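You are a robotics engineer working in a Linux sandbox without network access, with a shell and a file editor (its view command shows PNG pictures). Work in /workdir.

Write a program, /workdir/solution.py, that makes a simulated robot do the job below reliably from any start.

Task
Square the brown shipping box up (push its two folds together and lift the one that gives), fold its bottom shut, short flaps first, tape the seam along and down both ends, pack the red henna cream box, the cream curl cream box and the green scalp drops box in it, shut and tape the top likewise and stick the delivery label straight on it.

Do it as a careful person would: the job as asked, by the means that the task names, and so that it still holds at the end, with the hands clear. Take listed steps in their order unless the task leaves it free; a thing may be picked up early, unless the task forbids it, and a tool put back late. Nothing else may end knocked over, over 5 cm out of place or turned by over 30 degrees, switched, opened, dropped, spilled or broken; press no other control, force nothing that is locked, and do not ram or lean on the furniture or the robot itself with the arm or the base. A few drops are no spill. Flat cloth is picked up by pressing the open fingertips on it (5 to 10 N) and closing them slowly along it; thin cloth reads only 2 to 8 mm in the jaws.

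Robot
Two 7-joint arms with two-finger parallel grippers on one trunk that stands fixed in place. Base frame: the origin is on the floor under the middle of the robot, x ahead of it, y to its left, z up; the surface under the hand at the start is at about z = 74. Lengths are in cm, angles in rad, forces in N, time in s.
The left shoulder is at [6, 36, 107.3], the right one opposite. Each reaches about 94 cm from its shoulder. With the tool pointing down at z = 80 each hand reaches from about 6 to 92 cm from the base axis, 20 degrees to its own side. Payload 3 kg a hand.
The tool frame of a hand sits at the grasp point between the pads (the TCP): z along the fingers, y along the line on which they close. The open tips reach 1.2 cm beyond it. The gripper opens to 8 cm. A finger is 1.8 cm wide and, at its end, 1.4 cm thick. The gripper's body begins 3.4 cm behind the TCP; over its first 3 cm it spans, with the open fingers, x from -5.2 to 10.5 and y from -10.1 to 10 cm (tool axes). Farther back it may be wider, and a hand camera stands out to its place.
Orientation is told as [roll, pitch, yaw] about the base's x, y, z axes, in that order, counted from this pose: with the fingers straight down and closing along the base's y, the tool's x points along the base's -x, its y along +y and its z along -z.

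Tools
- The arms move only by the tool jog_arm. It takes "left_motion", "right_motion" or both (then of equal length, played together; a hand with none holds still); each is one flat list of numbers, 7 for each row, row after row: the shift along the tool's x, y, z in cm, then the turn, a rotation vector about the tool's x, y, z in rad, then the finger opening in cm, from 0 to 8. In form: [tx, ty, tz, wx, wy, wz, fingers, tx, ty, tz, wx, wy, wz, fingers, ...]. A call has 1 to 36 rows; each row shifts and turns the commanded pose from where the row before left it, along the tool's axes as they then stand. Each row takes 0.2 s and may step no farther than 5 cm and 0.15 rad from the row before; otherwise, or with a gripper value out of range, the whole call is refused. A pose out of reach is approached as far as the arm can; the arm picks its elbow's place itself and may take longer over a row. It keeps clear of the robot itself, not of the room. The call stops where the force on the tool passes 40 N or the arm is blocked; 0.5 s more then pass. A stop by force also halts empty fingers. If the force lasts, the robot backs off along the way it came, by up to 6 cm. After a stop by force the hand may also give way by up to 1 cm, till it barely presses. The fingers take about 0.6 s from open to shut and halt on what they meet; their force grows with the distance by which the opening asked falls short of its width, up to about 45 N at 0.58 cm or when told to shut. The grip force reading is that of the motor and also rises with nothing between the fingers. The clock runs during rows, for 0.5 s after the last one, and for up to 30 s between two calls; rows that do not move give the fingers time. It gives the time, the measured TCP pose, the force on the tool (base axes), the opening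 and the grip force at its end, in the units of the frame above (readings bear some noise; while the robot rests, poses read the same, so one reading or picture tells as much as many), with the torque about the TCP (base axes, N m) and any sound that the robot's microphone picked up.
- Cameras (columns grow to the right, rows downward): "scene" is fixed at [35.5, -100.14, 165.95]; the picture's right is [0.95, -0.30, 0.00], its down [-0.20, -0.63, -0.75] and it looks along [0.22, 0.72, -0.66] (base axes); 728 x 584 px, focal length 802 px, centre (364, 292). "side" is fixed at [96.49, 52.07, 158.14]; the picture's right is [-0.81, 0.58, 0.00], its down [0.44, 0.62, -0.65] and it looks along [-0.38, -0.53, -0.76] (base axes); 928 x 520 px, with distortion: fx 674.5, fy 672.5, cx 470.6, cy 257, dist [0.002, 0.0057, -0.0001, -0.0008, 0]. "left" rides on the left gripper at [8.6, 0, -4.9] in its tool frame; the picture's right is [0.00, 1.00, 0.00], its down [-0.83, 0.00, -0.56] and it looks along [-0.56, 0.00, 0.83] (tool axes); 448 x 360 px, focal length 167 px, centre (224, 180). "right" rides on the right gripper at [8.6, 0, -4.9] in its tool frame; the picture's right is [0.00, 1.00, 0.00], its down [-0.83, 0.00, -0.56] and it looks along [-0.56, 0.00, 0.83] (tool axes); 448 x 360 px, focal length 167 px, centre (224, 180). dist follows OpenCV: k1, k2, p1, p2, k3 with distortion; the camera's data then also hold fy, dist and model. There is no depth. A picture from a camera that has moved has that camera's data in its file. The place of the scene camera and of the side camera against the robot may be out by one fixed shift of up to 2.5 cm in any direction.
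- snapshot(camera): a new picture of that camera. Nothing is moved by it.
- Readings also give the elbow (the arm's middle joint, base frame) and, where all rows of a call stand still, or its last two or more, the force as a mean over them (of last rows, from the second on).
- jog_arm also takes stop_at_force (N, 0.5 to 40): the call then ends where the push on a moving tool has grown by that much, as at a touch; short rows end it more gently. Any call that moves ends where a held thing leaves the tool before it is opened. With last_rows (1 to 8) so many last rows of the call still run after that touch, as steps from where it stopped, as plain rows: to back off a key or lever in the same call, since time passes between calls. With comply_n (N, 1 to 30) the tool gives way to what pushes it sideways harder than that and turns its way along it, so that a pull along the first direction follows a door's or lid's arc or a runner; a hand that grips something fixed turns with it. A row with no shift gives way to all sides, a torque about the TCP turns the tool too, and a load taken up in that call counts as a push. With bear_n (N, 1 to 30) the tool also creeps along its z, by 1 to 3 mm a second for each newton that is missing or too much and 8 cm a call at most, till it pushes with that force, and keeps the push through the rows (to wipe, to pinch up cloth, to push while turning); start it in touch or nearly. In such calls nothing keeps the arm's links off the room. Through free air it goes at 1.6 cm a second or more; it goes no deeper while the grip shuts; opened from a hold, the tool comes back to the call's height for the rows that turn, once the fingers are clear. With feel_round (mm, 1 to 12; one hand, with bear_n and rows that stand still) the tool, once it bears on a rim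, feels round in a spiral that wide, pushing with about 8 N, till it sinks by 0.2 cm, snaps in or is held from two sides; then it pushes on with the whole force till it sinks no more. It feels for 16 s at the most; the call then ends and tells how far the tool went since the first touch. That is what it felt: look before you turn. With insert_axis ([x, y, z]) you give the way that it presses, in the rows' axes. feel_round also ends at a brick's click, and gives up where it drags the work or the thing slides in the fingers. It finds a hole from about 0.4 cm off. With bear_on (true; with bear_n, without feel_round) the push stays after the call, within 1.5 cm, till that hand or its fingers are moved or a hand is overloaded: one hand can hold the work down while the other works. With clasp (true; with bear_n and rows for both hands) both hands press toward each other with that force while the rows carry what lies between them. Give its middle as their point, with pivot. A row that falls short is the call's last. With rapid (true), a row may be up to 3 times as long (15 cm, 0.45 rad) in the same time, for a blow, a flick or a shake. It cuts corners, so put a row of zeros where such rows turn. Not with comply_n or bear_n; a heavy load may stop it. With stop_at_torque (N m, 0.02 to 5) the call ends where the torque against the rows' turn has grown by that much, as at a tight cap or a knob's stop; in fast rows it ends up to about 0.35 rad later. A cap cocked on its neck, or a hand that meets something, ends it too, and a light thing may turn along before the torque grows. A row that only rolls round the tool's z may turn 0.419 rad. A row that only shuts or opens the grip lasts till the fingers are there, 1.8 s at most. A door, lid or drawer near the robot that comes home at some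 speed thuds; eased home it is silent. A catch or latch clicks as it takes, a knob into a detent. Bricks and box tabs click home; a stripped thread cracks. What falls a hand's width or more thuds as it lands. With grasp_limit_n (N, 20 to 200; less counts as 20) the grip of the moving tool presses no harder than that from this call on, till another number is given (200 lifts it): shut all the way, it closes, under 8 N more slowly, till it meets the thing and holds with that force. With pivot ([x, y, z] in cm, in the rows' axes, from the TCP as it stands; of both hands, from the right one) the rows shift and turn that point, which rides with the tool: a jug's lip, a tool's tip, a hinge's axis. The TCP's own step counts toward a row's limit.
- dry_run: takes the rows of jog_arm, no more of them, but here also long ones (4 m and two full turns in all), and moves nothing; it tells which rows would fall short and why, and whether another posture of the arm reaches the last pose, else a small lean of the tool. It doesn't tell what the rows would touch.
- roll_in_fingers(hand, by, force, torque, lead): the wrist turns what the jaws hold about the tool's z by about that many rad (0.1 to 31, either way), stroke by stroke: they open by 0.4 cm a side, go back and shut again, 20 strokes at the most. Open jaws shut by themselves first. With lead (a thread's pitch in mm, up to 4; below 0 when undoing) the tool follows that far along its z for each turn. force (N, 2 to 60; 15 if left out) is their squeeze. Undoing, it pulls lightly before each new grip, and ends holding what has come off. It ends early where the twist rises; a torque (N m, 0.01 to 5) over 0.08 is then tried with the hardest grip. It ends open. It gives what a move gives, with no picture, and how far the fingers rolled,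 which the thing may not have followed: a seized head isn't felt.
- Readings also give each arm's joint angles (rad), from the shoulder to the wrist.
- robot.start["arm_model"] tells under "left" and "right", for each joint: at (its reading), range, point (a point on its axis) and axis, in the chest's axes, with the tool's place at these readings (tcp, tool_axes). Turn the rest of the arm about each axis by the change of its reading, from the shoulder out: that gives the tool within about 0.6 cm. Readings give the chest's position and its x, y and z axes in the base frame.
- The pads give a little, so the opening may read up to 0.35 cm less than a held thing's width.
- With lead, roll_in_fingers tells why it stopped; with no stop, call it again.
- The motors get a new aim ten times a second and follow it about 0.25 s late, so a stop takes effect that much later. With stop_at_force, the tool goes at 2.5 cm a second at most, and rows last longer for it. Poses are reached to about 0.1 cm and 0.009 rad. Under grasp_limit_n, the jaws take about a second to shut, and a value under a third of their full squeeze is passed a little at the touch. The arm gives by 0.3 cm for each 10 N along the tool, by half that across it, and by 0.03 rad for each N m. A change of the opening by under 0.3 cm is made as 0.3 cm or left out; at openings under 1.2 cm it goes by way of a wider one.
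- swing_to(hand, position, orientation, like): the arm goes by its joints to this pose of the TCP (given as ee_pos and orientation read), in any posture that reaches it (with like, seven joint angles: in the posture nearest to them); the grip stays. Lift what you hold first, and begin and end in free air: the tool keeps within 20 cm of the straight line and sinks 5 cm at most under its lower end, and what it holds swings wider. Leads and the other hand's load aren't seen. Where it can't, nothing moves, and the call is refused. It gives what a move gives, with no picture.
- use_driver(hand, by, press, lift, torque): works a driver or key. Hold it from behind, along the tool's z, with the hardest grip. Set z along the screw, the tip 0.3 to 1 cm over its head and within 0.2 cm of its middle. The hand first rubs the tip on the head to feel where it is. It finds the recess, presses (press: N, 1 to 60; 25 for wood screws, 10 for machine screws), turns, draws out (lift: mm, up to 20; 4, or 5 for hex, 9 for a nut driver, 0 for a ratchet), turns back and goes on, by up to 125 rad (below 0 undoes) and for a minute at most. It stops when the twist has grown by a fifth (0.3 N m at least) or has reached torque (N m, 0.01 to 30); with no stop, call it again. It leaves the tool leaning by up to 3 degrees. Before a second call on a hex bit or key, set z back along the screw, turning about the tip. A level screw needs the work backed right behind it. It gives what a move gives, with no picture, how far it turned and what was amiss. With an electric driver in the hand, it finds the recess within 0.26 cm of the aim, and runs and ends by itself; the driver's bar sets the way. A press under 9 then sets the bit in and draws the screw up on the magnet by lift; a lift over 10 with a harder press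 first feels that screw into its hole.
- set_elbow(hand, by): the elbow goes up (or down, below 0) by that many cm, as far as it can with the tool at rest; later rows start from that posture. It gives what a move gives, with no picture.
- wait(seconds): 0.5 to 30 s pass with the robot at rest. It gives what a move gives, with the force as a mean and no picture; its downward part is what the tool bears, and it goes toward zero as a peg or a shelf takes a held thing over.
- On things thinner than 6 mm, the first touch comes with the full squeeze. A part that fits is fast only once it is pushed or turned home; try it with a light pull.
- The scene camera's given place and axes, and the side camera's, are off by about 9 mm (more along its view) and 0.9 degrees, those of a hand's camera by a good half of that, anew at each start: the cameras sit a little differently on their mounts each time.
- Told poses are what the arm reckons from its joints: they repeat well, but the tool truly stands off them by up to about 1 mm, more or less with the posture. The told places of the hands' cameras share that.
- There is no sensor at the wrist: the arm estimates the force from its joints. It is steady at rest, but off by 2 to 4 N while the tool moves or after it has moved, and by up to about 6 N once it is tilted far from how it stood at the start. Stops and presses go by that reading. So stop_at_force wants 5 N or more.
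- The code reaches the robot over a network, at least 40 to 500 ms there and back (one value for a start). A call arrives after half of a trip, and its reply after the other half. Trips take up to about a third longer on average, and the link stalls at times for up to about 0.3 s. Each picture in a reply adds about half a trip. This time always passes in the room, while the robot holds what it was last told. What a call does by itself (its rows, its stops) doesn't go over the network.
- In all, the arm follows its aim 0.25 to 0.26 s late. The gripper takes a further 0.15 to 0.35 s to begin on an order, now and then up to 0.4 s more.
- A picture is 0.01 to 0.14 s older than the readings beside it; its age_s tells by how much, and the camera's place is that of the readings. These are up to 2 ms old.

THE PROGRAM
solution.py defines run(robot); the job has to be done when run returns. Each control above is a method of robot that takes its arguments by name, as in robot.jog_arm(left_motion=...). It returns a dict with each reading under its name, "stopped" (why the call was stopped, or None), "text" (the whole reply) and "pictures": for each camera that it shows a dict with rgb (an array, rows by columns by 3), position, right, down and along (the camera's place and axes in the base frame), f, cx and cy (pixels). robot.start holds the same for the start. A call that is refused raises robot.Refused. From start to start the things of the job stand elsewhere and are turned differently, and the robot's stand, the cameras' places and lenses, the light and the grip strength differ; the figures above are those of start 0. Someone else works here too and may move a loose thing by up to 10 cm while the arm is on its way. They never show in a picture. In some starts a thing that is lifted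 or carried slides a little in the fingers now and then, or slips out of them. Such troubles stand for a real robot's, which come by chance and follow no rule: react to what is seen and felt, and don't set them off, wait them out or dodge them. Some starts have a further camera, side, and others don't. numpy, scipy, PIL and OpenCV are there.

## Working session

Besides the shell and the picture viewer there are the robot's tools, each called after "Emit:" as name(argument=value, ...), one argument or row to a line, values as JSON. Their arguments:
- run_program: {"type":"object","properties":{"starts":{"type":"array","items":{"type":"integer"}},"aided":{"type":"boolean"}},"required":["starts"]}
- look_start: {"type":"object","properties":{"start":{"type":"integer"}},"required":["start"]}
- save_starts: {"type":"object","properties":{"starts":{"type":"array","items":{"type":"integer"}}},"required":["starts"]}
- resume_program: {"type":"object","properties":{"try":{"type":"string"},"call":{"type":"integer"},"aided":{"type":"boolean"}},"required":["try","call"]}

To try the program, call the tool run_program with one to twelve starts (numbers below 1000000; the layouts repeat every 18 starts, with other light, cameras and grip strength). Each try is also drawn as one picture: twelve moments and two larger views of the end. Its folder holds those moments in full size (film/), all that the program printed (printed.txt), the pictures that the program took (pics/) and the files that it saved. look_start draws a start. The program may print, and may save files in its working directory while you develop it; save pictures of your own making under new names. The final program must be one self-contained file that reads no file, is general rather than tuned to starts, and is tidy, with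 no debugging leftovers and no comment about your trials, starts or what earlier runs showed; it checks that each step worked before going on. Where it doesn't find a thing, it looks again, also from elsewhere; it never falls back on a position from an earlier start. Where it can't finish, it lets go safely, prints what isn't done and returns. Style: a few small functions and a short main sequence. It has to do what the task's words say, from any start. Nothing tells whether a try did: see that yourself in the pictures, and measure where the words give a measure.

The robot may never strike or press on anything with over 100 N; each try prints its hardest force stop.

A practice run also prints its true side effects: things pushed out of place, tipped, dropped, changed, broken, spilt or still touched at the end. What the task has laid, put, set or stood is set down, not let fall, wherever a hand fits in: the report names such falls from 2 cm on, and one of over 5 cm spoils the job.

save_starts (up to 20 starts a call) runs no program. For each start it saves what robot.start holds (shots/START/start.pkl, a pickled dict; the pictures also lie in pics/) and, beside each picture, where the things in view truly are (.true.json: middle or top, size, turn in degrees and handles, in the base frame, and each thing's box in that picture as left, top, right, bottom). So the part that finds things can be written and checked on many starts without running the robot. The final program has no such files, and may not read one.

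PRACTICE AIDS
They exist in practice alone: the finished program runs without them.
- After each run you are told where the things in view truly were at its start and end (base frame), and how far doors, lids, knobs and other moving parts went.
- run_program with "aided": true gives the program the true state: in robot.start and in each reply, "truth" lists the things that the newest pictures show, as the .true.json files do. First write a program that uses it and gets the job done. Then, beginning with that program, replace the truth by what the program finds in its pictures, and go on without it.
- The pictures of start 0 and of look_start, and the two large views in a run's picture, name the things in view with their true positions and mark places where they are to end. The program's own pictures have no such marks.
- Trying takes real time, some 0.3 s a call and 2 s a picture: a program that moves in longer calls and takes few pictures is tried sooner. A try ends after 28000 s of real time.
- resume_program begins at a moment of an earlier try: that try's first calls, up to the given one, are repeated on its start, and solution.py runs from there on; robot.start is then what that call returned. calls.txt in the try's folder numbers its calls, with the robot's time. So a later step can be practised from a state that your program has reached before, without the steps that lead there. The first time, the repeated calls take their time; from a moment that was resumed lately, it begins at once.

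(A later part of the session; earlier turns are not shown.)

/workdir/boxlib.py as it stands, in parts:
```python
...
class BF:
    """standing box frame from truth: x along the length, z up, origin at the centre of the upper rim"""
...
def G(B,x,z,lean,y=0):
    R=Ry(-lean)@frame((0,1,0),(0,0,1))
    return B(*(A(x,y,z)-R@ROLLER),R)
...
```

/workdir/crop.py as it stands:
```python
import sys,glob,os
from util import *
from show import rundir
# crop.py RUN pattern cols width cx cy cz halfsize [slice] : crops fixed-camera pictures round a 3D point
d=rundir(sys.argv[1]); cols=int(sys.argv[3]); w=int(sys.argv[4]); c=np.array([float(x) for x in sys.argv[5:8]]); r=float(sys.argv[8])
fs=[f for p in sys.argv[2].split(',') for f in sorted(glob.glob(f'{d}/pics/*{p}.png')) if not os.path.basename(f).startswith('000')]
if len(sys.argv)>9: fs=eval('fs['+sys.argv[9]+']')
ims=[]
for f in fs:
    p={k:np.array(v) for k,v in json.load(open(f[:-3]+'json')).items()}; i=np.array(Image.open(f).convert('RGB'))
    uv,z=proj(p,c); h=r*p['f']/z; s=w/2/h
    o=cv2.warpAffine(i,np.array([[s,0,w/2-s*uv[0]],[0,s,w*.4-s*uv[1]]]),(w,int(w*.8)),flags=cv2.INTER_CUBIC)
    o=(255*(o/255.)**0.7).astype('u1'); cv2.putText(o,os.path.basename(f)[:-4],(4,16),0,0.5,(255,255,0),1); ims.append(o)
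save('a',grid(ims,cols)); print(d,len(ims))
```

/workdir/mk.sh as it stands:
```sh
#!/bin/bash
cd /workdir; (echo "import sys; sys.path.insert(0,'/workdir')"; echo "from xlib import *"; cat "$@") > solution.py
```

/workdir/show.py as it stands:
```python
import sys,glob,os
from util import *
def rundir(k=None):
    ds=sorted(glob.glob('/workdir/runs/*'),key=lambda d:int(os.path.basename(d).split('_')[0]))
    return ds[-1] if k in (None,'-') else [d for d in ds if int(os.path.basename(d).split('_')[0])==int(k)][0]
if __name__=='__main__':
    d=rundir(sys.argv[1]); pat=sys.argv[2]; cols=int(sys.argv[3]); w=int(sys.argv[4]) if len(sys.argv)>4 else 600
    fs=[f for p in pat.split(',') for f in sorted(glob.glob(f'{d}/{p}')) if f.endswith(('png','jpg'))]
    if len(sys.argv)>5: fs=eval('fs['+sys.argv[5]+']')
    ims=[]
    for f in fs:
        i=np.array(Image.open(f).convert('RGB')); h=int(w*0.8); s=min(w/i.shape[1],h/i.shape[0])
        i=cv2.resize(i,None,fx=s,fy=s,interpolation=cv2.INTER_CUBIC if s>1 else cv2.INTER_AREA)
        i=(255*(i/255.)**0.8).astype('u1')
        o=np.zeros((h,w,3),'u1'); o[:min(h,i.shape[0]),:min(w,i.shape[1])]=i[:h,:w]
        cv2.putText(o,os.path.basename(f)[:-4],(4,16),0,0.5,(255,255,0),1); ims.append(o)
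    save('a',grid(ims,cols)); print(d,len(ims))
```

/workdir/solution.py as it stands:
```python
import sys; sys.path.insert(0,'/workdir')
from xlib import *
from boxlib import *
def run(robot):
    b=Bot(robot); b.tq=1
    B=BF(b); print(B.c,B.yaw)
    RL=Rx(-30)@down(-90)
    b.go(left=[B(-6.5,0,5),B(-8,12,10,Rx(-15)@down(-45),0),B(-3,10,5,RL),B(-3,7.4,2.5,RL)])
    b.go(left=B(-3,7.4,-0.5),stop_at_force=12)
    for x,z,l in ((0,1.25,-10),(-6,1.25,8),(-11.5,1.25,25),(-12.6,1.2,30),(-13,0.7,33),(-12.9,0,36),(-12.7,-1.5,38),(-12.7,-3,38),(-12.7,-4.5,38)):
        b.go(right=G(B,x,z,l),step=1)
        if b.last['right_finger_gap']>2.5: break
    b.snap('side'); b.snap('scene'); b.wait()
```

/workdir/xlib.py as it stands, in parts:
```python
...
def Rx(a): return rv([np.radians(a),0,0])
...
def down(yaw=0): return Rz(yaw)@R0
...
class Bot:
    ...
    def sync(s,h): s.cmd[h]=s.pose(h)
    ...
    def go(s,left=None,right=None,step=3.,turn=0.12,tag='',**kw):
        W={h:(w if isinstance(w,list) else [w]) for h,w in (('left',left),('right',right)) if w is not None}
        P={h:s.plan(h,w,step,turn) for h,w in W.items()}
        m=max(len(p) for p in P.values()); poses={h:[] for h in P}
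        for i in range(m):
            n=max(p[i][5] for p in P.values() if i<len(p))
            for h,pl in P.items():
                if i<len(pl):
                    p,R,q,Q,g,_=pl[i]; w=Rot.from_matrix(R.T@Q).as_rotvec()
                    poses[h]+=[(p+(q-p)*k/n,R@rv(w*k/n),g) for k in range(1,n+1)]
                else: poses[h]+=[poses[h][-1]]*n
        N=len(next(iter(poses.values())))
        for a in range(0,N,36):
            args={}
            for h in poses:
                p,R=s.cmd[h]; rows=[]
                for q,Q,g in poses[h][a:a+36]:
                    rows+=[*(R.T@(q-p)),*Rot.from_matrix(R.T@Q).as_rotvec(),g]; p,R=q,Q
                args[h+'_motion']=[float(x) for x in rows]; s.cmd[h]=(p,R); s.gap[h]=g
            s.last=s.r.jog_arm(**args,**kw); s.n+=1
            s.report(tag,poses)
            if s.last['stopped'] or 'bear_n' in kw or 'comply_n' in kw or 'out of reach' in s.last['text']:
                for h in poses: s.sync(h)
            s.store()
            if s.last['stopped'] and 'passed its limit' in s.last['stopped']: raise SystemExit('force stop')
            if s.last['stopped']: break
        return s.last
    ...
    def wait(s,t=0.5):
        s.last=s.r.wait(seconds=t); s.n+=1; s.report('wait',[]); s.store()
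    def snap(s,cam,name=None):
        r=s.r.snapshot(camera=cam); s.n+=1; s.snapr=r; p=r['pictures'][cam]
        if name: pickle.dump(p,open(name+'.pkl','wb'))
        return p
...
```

Emit:
resume_program(
  try="026_start5",
  call=94,
  aided=true,
)

```text
start 5: the program ran to its end; ended at 205 s after 14 calls; force stops 0; side effects: order gun is still touched; picture: runs/027_start5/film.png
truly, at the start (base frame, cm): brown shipping box middle [61.1, -17.3, 74.2], turned -90.0 degrees; red henna cream box middle [50.0, 9.5, 75.8], turned 6.0 degrees; brown shipping box inside top [56.6, -17.3, 82.8], turned -90.0 degrees; cream curl cream box middle [69.6, 15.2, 75.9], turned 118.0 degrees; green scalp drops box middle [64.3, 30.7, 75.8], turned 115.0 degrees; delivery label middle [85.9, 1.9, 81.5], turned -88.0 degrees; brown shipping box left bottom flap middle [52.0, -13.9, 74.9], turned to 0.0 degrees (shut 90.0, open 0.0); brown shipping box front bottom flap middle [51.7, -17.4, 74.2], turned to 0.0 degrees (shut 90.0, open 0.0); brown shipping box left wall middle [61.0, -13.8, 74.9], turned to 2.0 degrees (shut 90.0, open 0.0); brown shipping box back bottom flap middle [51.8, -34.4, 75.2], turned to 0.0 degrees (shut 90.0, open 0.0); brown shipping box left top flap middle [70.0, -13.7, 74.9], turned to 0.0 degrees (shut 90.0, open 0.0); brown shipping box back wall middle [61.2, -34.3, 75.2], turned to 178.0 degrees (shut 90.0, open 0.0); brown shipping box front top flap middle [70.5, -17.2, 74.2], turned to 0.0 degrees (shut 90.0, open 0.0); brown shipping box right bottom flap middle [52.2, -37.9, 74.5], turned to -0.0 degrees (shut 90.0, open 0.0); brown shipping box right wall middle [61.2, -37.8, 74.5], turned to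 2.0 degrees (shut 90.0, open 0.0); brown shipping box back top flap middle [70.6, -34.2, 75.2], turned to 0.0 degrees (shut 90.0, open 0.0)
truly, at the end (base frame, cm): brown shipping box middle [55.5, -17.0, 87.6], turned -11.0 degrees; red henna cream box middle [41.7, 13.4, 75.8], turned -53.0 degrees; brown shipping box inside top [57.2, -8.5, 92.1], turned -11.0 degrees; cream curl cream box middle [69.6, 15.2, 75.9], turned 118.0 degrees; green scalp drops box middle [64.3, 30.7, 75.8], turned 115.0 degrees; delivery label middle [85.9, 1.9, 81.5], turned -88.0 degrees; brown shipping box back bottom flap middle [58.7, -4.4, 92.7], turned to 90.2 degrees (shut 90.0, open 0.0); brown shipping box back wall middle [59.6, -0.1, 87.6], turned to 92.3 degrees (shut 90.0, open 0.0); red tape gun middle [39.3, -4.6, 104.0], turned -13.0 degrees; brown shipping box left bottom flap middle [49.8, -7.2, 92.3], turned to 90.0 degrees (shut 90.0, open 0.0); brown shipping box front bottom flap middle [56.3, -12.8, 92.7], turned to 90.2 degrees (shut 90.0, open 0.0); brown shipping box left wall middle [45.6, -6.2, 87.6], turned to 87.7 degrees (shut 90.0, open 0.0); brown shipping box right bottom flap middle [65.3, -10.0, 92.3], turned to 90.0 degrees (shut 90.0, open 0.0); brown shipping box right wall middle [69.5, -11.0, 87.6], turned to 87.7 degrees (shut 90.0, open 0.0); brown shipping box left top flap middle [45.6, -6.2, 78.7], turned to 0.0 degrees (shut 90.0, open 0.0); brown shipping box front top flap middle [55.5, -17.0, 78.3], turned to 0.2 degrees (shut 90.0, open 0.0)
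truly, parts that move: brown shipping box left bottom flap turns from 90 (shut) to 0 (open) degrees: 0 at the start, 0 to 90 on the way, 90 at the end; brown shipping box front bottom flap turns from 90 (shut) to 0 (open) degrees: 0 at the start, 0 to 90.3 on the way, 90.2 at the end; brown shipping box left wall turns from 90 (shut) to 0 (open) degrees: 2 at the start, 2 to 87.7 on the way, 87.7 at the end; brown shipping box back bottom flap turns from 90 (shut) to 0 (open) degrees: 0 at the start, 0 to 90.3 on the way, 90.2 at the end; brown shipping box left top flap turns from 90 (shut) to 0 (open) degrees: 0 at the start, 0 to 0 on the way, 0 at the end; brown shipping box back wall turns from 90 (shut) to 0 (open) degrees: 178 at the start, 92.3 to 178 on the way, 92.3 at the end; brown shipping box front top flap turns from 90 (shut) to 0 (open) degrees: 0 at the start, 0 to 4.1 on the way, 0.2 at the end; brown shipping box right bottom flap turns from 90 (shut) to 0 (open) degrees: -0 at the start, -0 to 90 on the way, 90 at the end
resumed state at call 94
[56.2  -8.65 92.65] -13.0
#95  |l 55.0,-0.9,95.6 e 0.1,-0.2,0.4 a1 F -1,-1,1 g0.0 T 0.22,-0.06,0.09  || W=88 bb=90 fb=90 ft=3 lb=90 rb=90 B 53.9,-17.0,87.6 y-13 t90
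#96  |l 55.0,-1.0,94.4 e 0.1,-0.2,2.3 a0 F -0,-2,2 g0.0 T 0.27,03,0.25 stopped in row 1 (left hand): F changed by as much as was asked || W=88 bb=90 fb=90 ft=2 lb=90 rb=90 B 53.9,-17.0,87.6 y-13 t90
#97  |r 62.7,-10.1,112.9 e 0,0.1,0.3 a1 F -0,2,-4 g2.2 T 0.48,-0.09,-0.19  || W=88 bb=90 fb=90 ft=2 lb=90 rb=90 B 53.9,-17.0,87.6 y-13 t90
#98  |r 51.0,-7.3,114.2 e 0,0.1,0.5 a1 F -0,2,-4 g2.2 T 0.59,-0.10,-0.29 heard: snap, rip, rip || W=88 bb=90 fb=90 ft=2 lb=90 rb=90 B 53.9,-17.0,87.6 y-13 t90
#99  |r 40.0,-4.9,113.7 e 0,0,0.7 a1 F -0,3,-4 g2.2 T 0.58,-0.16,-0.22 heard: rip || W=88 bb=90 fb=90 ft=2 lb=90 rb=90 B 54.0,-17.0,87.6 y-13 t90
#100  |r 37.3,-4.2,113.2 e 0,0.1,0.8 a1 F -1,-1,-4 g2.2 T 0.52,-0.14,04  || W=88 bb=90 fb=90 ft=2 lb=90 rb=90 B 54.0,-17.0,87.6 y-13 t90
#101  |r 36.0,-3.9,112.4 e 0,0.1,0.8 a1 F -2,1,-5 g2.2 T 0.72,-0.16,-0.23  || W=88 bb=90 fb=90 ft=2 lb=90 rb=90 B 54.0,-17.0,87.6 y-13 t90
#102  |r 35.1,-3.7,111.3 e 0,0.1,0.8 a1 F -1,2,-2 g2.2 T 0.65,0.13,00 heard: rip || W=88 bb=90 fb=90 lb=90 rb=90 B 54.2,-17.0,87.6 y-13 t90
#103  |r 34.7,-3.6,109.4 e -0.1,0.1,0.8 a1 F -0,2,-3 g2.2 T 0.38,02,-0.12  || W=88 bb=90 fb=90 lb=90 rb=90 B 55.0,-17.1,87.6 y-12 t90
#104  |r 34.7,-3.6,108.0 e -0.1,0.1,0.9 a1 F 0,1,-3 g2.2 T 0.27,0.15,0.22  || W=88 bb=90 fb=90 lb=90 rb=90 B 55.0,-17.1,87.6 y-12 t90
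#105  |r 34.5,-3.4,107.2 e -0.2,0.3,1.6 a1 F -7,4,16 g2.2 T -0.11,-0.76,-0.23 heard: snap, rip, snap || W=88 bb=90 fb=90 lb=90 rb=90 B 55.5,-17.0,87.6 y-11 t90
#108 wait  || W=88 bb=90 fb=90 lb=90 rb=90 B 55.5,-17.0,87.6 y-11 t90
```

```bash
cd /workdir; python3 crop.py 27 side,scene 2 760 52 -8 93 20 
```

```text
/workdir/runs/027_start5 2
```

View /workdir/v/a.png

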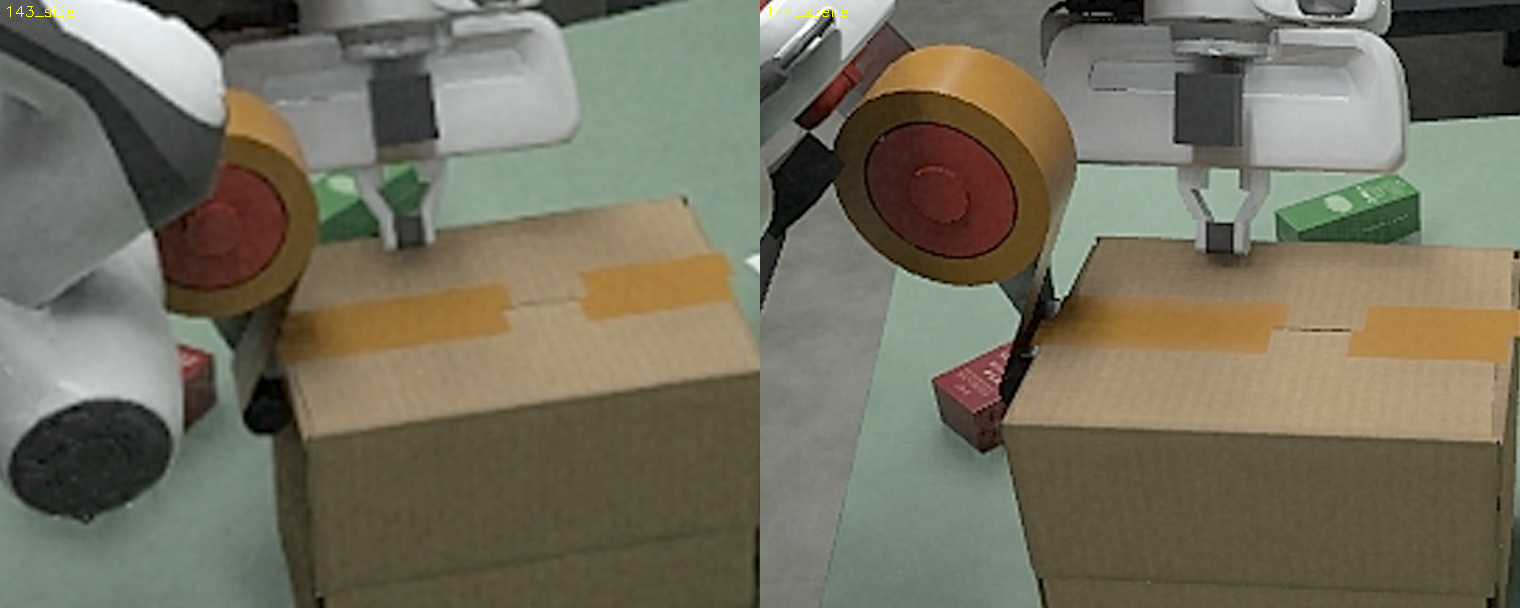

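```bash
cd /workdir
python3 - <<'E'
s=open('xlib.py').read()
s=s.replace("for h in poses: s.sync(h)","for h in (('left','right') if s.last['stopped'] else poses): s.sync(h)")
open('xlib.py','w').write(s)
E
cat > e1.py <<'E'
from boxlib import *
def run(robot):
    b=Bot(robot); b.tq=1
    B=BF(b); print(B.c,B.yaw)
    RL=Rx(-30)@down(-90)
    b.go(left=[B(-6.5,0,5),B(-8,12,10,Rx(-15)@down(-45),0),B(-1,10,5,RL),B(-1,7.2,2.5,RL)])
    b.go(left=B(-1,7.2,1.1),step=0.5)
    for x,z,l in ((0,1.25,-10),(-6,1.25,8),(-11.5,1.25,25),(-12.6,1.2,32),(-13,0.7,38),(-12.9,0,42),(-12.7,-1.5,45),(-12.7,-3,45),(-12.7,-4,45)):
        b.go(right=G(B,x,z,l),step=1)
        if b.last['right_finger_gap']>2.5: break
    b.snap('scene')
    for x,z,l in ((-14.5,-4,42),(-16,-4,35),(-17.5,-4,28),(-19,-4,20),(-21,-3,10)):
        b.go(right=G(B,x,z,l),step=1)
    b.snap('scene')
    b.go(right=[G(B,-21,6,0),G(B,-10,8,0,-25)],left=B(-1,10,8))
    b.go(left=[B(-22,10,16,down(0)),B(-26,0,6,down(0))]); b.snap('left'); b.snap('side'); b.wait()
E
./mk.sh e1.py
```

```text
(no output)
```

Emit:
resume_program(
  try="026_start5",
  call=94,
  aided=true,
)

```text
start 5: the program ran to its end; ended at 219 s after 22 calls; force stops 0; side effects: order gun is still touched; picture: runs/028_start5/film.png
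truly, at the start (base frame, cm): brown shipping box middle [61.1, -17.3, 74.2], turned -90.0 degrees; red henna cream box middle [50.0, 9.5, 75.8], turned 6.0 degrees; brown shipping box inside top [56.6, -17.3, 82.8], turned -90.0 degrees; cream curl cream box middle [69.6, 15.2, 75.9], turned 118.0 degrees; green scalp drops box middle [64.3, 30.7, 75.8], turned 115.0 degrees; delivery label middle [85.9, 1.9, 81.5], turned -88.0 degrees; brown shipping box left bottom flap middle [52.0, -13.9, 74.9], turned to 0.0 degrees (shut 90.0, open 0.0); brown shipping box front bottom flap middle [51.7, -17.4, 74.2], turned to 0.0 degrees (shut 90.0, open 0.0); brown shipping box left wall middle [61.0, -13.8, 74.9], turned to 2.0 degrees (shut 90.0, open 0.0); brown shipping box back bottom flap middle [51.8, -34.4, 75.2], turned to 0.0 degrees (shut 90.0, open 0.0); brown shipping box left top flap middle [70.0, -13.7, 74.9], turned to 0.0 degrees (shut 90.0, open 0.0); brown shipping box back wall middle [61.2, -34.3, 75.2], turned to 178.0 degrees (shut 90.0, open 0.0); brown shipping box front top flap middle [70.5, -17.2, 74.2], turned to 0.0 degrees (shut 90.0, open 0.0); brown shipping box right bottom flap middle [52.2, -37.9, 74.5], turned to -0.0 degrees (shut 90.0, open 0.0); brown shipping box right wall middle [61.2, -37.8, 74.5], turned to 2.0 degrees (shut 90.0, open 0.0); brown shipping box back top flap middle [70.6, -34.2, 75.2], turned to 0.0 degrees (shut 90.0, open 0.0)
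truly, at the end (base frame, cm): brown shipping box middle [54.0, -16.9, 87.6], turned -13.0 degrees; red henna cream box middle [41.7, 13.4, 75.8], turned -53.0 degrees; brown shipping box inside top [55.9, -8.4, 92.1], turned -13.0 degrees; cream curl cream box middle [69.6, 15.2, 75.9], turned 118.0 degrees; green scalp drops box middle [64.3, 30.7, 75.8], turned 115.0 degrees; delivery label middle [85.9, 1.9, 81.5], turned -88.0 degrees; red tape gun middle [45.9, -32.0, 114.1], turned -122.0 degrees; brown shipping box left wall middle [44.4, -5.7, 87.6], turned to 87.7 degrees (shut 90.0, open 0.0); brown shipping box left bottom flap middle [48.5, -6.9, 92.3], turned to 90.0 degrees (shut 90.0, open 0.0); brown shipping box left top flap middle [44.4, -5.7, 78.7], turned to 0.0 degrees (shut 90.0, open 0.0); brown shipping box front bottom flap middle [54.9, -12.7, 92.7], turned to 90.3 degrees (shut 90.0, open 0.0); brown shipping box back bottom flap middle [57.5, -4.3, 92.7], turned to 90.3 degrees (shut 90.0, open 0.0); brown shipping box back wall middle [58.5, -0.1, 87.6], turned to 92.3 degrees (shut 90.0, open 0.0); brown shipping box front top flap middle [54.0, -16.7, 78.3], turned to 2.1 degrees (shut 90.0, open 0.0); brown shipping box right bottom flap middle [63.9, -10.1, 92.3], turned to 90.0 degrees (shut 90.0, open 0.0); brown shipping box back top flap middle [58.5, -0.2, 78.3], turned to 0.9 degrees (shut 90.0, open 0.0)
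truly, parts that move: brown shipping box left bottom flap turns from 90 (shut) to 0 (open) degrees: 0 at the start, 0 to 90 on the way, 90 at the end; brown shipping box front bottom flap turns from 90 (shut) to 0 (open) degrees: 0 at the start, 0 to 90.3 on the way, 90.3 at the end; brown shipping box left wall turns from 90 (shut) to 0 (open) degrees: 2 at the start, 2 to 87.7 on the way, 87.7 at the end; brown shipping box back bottom flap turns from 90 (shut) to 0 (open) degrees: 0 at the start, 0 to 90.3 on the way, 90.3 at the end; brown shipping box left top flap turns from 90 (shut) to 0 (open) degrees: 0 at the start, 0 to 0 on the way, 0 at the end; brown shipping box back wall turns from 90 (shut) to 0 (open) degrees: 178 at the start, 92.3 to 178 on the way, 92.3 at the end; brown shipping box front top flap turns from 90 (shut) to 0 (open) degrees: 0 at the start, 0 to 3.4 on the way, 2.1 at the end; brown shipping box right bottom flap turns from 90 (shut) to 0 (open) degrees: -0 at the start, -0 to 90 on the way, 90 at the end
l 94
[56.2  -8.65 92.65] -13.0
#95  |l 56.9,-1.6,95.6 e 0,-0.2,0.5 a1 F -0,-1,1 g0.0 T 0.22,04,0.08  || W=88 bb=90 fb=90 lb=90 rb=90 B 53.9,-17.0,87.6 y-13 t90
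#96  |l 56.9,-1.6,94.4 e 0,-0.2,0.6 a1 F -0,-3,7 g0.0 T 0.53,0.16,0.17  || W=88 bb=90 fb=90 lb=90 rb=90 B 53.9,-17.0,87.6 y-13 t90
#97  |r 62.7,-10.1,112.8 e -0.1,0.1,0.3 a1 F 0,-0,5 g2.2 T 0.86,0.39,-0.14 heard: rip, rip || W=88 bb=90 fb=90 lb=90 rb=90 B 53.9,-16.9,87.6 y-13 t90
#98  |r 51.0,-7.4,114.1 e 0,0,0.4 a0 F 1,2,6 g2.2 T 0.52,-0.23,-0.22 heard: rip || W=88 bb=90 fb=90 lb=90 rb=90 B 53.9,-16.9,87.6 y-13 t90
#99  |r 39.9,-4.9,113.3 e 0,0,0.3 a1 F 1,2,5 g2.2 T 0.30,-0.66,-0.24 heard: rip, rip || W=88 bb=90 fb=90 lb=90 rb=90 B 53.9,-16.9,87.6 y-13 t90
#100  |r 36.7,-4.1,112.5 e 0,0,0.3 a1 F 1,3,2 g2.2 T 0.49,-0.86,-0.16  || W=88 bb=90 fb=90 lb=90 rb=90 B 53.9,-16.9,87.6 y-13 t90
#101  |r 34.4,-3.5,111.3 e 0,0.1,0.5 a2 F -1,1,7 g2.2 T 0.41,-1.30,-0.26  || W=88 bb=90 fb=90 lb=90 rb=90 B 53.9,-16.9,87.6 y-13 t90
#102  |r 33.3,-3.3,110.0 e -0.1,0.1,0.6 a3 F -2,1,13 g2.2 T 0.17,-1.42,0.08  || W=88 bb=90 fb=90 lb=90 rb=90 B 53.9,-16.9,87.6 y-13 t90
#103  |r 32.7,-3.1,107.9 e 0,0.1,0.5 a3 F -0,0,9 g2.4 T 0.10,-1.83,-0.14 heard: rip || W=88 bb=90 fb=90 lb=90 rb=90 B 53.9,-16.9,87.6 y-13 t90
#104  |r 32.7,-3.2,106.5 e 0,0.1,0.6 a3 F -3,0,11 g2.6 T -0.12,-1.95,-0.18  || W=88 bb=90 fb=90 lb=90 rb=90 B 53.9,-16.9,87.6 y-13 t90
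#106  |r 31.9,-2.9,106.0 e 0.1,0.1,0.6 a4 F 2,1,9 g2.8 T 01,-2.30,-0.09  || W=88 bb=90 fb=90 lb=90 rb=90 B 53.9,-16.9,87.6 y-13 t90
#107  |r 32.5,-3.0,107.2 e 0,0.1,0.6 a4 F -0,2,10 g2.9 T -0.10,-2.31,-0.41  || W=88 bb=90 fb=90 lb=90 rb=90 B 53.9,-16.9,87.6 y-13 t90
#108  |r 33.3,-3.2,108.2 e 0.1,0.1,0.8 a5 F 0,0,13 g3.0 T -0.17,-2.80,-0.35  || W=88 bb=90 fb=90 lb=90 rb=90 B 53.9,-16.9,87.6 y-13 t90
#109  |r 34.4,-3.5,109.2 e 0,0.1,1.0 a6 F -3,-0,20 g3.2 T -0.30,-2.71,-0.32  || W=88 bb=90 fb=90 lb=90 rb=90 B 53.9,-16.9,87.6 y-13 t90
#110  |r 35.8,-3.8,110.6 e 0.1,0.1,1.1 a6 F -0,1,21 g3.4 T -0.28,-2.91,-0.54  || W=88 bb=90 fb=90 lb=90 rb=90 B 53.9,-16.9,87.6 y-13 t90
#112  |l 57.5,1.2,101.1 e 0,-0.1,0.4 a1 F 1,-2,1 g0.0 T 0.15,03,0.08 |r 44.2,-31.6,120.2 e 0,-0.1,0 a0 F -0,2,-4 g2.2 T 0.40,-0.08,-0.15 heard: rip, snap || W=88 bb=90 fb=90 lb=90 rb=90 B 54.0,-16.9,87.6 y-13 t90
#113  |l 30.9,-3.0,98.9 e 0,-0.1,0.2 a0 F -1,-1,1 g0.0 T 0.18,0.07,02  || W=88 bb=90 fb=90 ft=2 lb=90 rb=90 B 54.0,-16.9,87.6 y-13 t90
#116 wait  || W=88 bb=90 fb=90 ft=2 lb=90 rb=90 B 54.0,-16.9,87.6 y-13 t90
```

```bash
cd /workdir; ls; cat boxlib.py
```

```text
__pycache__
boxlib.py
crop.py
e1.py
kin.py
mk.sh
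pics
runs
shots
show.py
solution.py
st
start0
util.py
v
xlib.py
from kin import *
class BF:
    """standing box frame from truth: x along the length, z up, origin at the centre of the upper rim"""
    def __init__(s,b,yaw0=0):
        T=dict(b.things())
        for cam in ('side','scene',None):
            if 'box' in T and ('box back wall' in T or 'box inside' in T): break
            b.snap(cam); T.update(b.things(b.snapr))
        s.T=T; t=T['box']; y=t['yaw']; f=A(*t['centre'])
        s.yaw=(y-yaw0+90)%180-90+yaw0; s.R=Rz(s.yaw)
        if 'box back wall' in T: s.c=(f+A(*T['box back wall']['centre']))/2+A(0,0,5.05)
        else: n=Rz(y)@A(0,1,0); n*=np.sign((A(*T['box inside']['top'])-f)@n); s.c=f+n*8.65+A(0,0,5.05)
    def __call__(s,x,y,z,R=None,g=None): return (s.c+s.R@A(x,y,z),None if R is None else s.R@R,g)
def shorts(b,B,sk=0):
    lean=8
    def P(sg,d,h,v):
        R=Ry(sg*lean)@down(90); tip=A(sg*(12.2-d)+sk*v,v,h)
        return B(*(tip+R@A(0,-sg*5.4,-1.2)),R,8)
    b.go(left=[P(-1,-3,16,2.6),P(-1,-2,7,2.6)],right=[P(1,-3,16,2.6),P(1,-2,7,2.6)])
    for d,h in ((0.3,7),(3,5.8),(4.8,4),(5.7,2),(5.9,0),(5.5,-1.8),(5.0,-3.2)):
        b.go(left=P(-1,d,h,2.6),right=P(1,d,h,2.6),step=1)
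    b.wait(1)
    b.go(left=[P(-1,5,3,2.6),P(-1,2,13,2.6)],right=[P(1,5,3,2.6),P(1,2,13,2.6)])
def LP(B,sg,x,d,h,lean=35,g=8):
    """inner finger's leading corner d inward of the crease of the long flap at side sg, h over the rim"""
    R=Rx(-sg*lean)@down(0 if sg>0 else 180); tip=A(x,sg*(8.7-d),h)
    n=R[:,1]*np.sign(R[1,1])*-sg
    return B(*(tip-n*(g/2+1.4)-R[:,2]*1.2),R,g)
def longs(b,B):
    b.go(left=[B(-8,4,14,down(0),8),B(0,4.2,14,down(-90),8),B(0,4.2,5)],right=[B(16,-10,16,down(120)),LP(B,-1,6,-4,14),LP(B,-1,6,-2.5,7)])
    b.go(left=B(0,4.2,0.9),step=1)
    for d,h in ((0.3,7),(3,6.5),(5,5.5),(6.3,4.3),(7,3)):
        b.go(right=LP(B,-1,6,d,h),step=1)
    b.snap('right')
    b.go(left=[B(0,4.4,13),B(-6,14,16,down(0)),LP(B,1,-6.5,-4,14,g=3),LP(B,1,-6.5,-2.5,7,g=3)])
    for d,h in ((7,1.5),(6.5,0.3)):
        b.go(right=LP(B,-1,6.5,d,h,25),step=1)
    for d,h,l in ((0.3,7,35),(2.5,6.3,30),(4.5,5,20),(6,2.5,10),(7,0.3,0)):
        b.go(left=LP(B,1,-6.5,d,h,l,3),step=1)
    b.snap('side')
    b.go(left=B(-6.5,0,1.4,down(0),3),step=1)
    b.go(right=[LP(B,-1,6.5,5,3,25),B(12,-20,14,down(150))]); b.wait(1)
    b.snap('side'); b.wait(.5)
ROLLER=A(-19.5,-3.4,0)
def G(B,x,z,lean,y=0):
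    R=Ry(-lean)@frame((0,1,0),(0,0,1))
    return B(*(A(x,y,z)-R@ROLLER),R)
def getgun(b,c=(82.2,-55.4),yaw=16):
    H=A(*c,76.9)+Rz(yaw)@A(-9.36,-1.67,0); p=H+Rz(yaw)@A(4,0,0); b.mem['gun']=(p,yaw)
    b.go(right=[(p+A(-5,5,28),down(yaw),6),(p+A(0,0,8),),(p,)],step=4); b.go(right=(None,None,0)); b.wait()
    b.go(right=[(p+A(0,0,10),),(A(66,-48,118),down(10))])
def mkB(c,yaw):
    B=BF.__new__(BF); B.c=np.array(c,float); B.yaw=yaw; B.R=Rz(yaw); return B
def track(h,q,poses,show=True):
    a=ARM[h]; ms=[]; q=np.array(q,float); p0,R0_=a.fk(q)[:2]
    for w in poses:
        p,R=w[0],w[1]; v=Rot.from_matrix(R0_.T@R).as_rotvec(); n=int(max(np.linalg.norm(p-p0)/4,np.linalg.norm(v)/.2))+1
        for k in range(1,n+1): q,e=a.ik(p0+(p-p0)*k/n,R0_@rv(v*k/n),q,14,pref=q+0.15*((a.rng.mean(1)-q)*(np.minimum(q-a.rng[:,0],a.rng[:,1]-q)<0.5)))
        p0,R0_=p,R; ms.append(a.margin(q) if e<0.3 else -e)
        if show: P=a.fk(q)[2]; print(fm(p),'q',fm(q,2),'m %.2f e %.1f'%(a.margin(q),e),'elb',fm(P[3],0),'wr',fm(P[5],0))
    return ms,q
```

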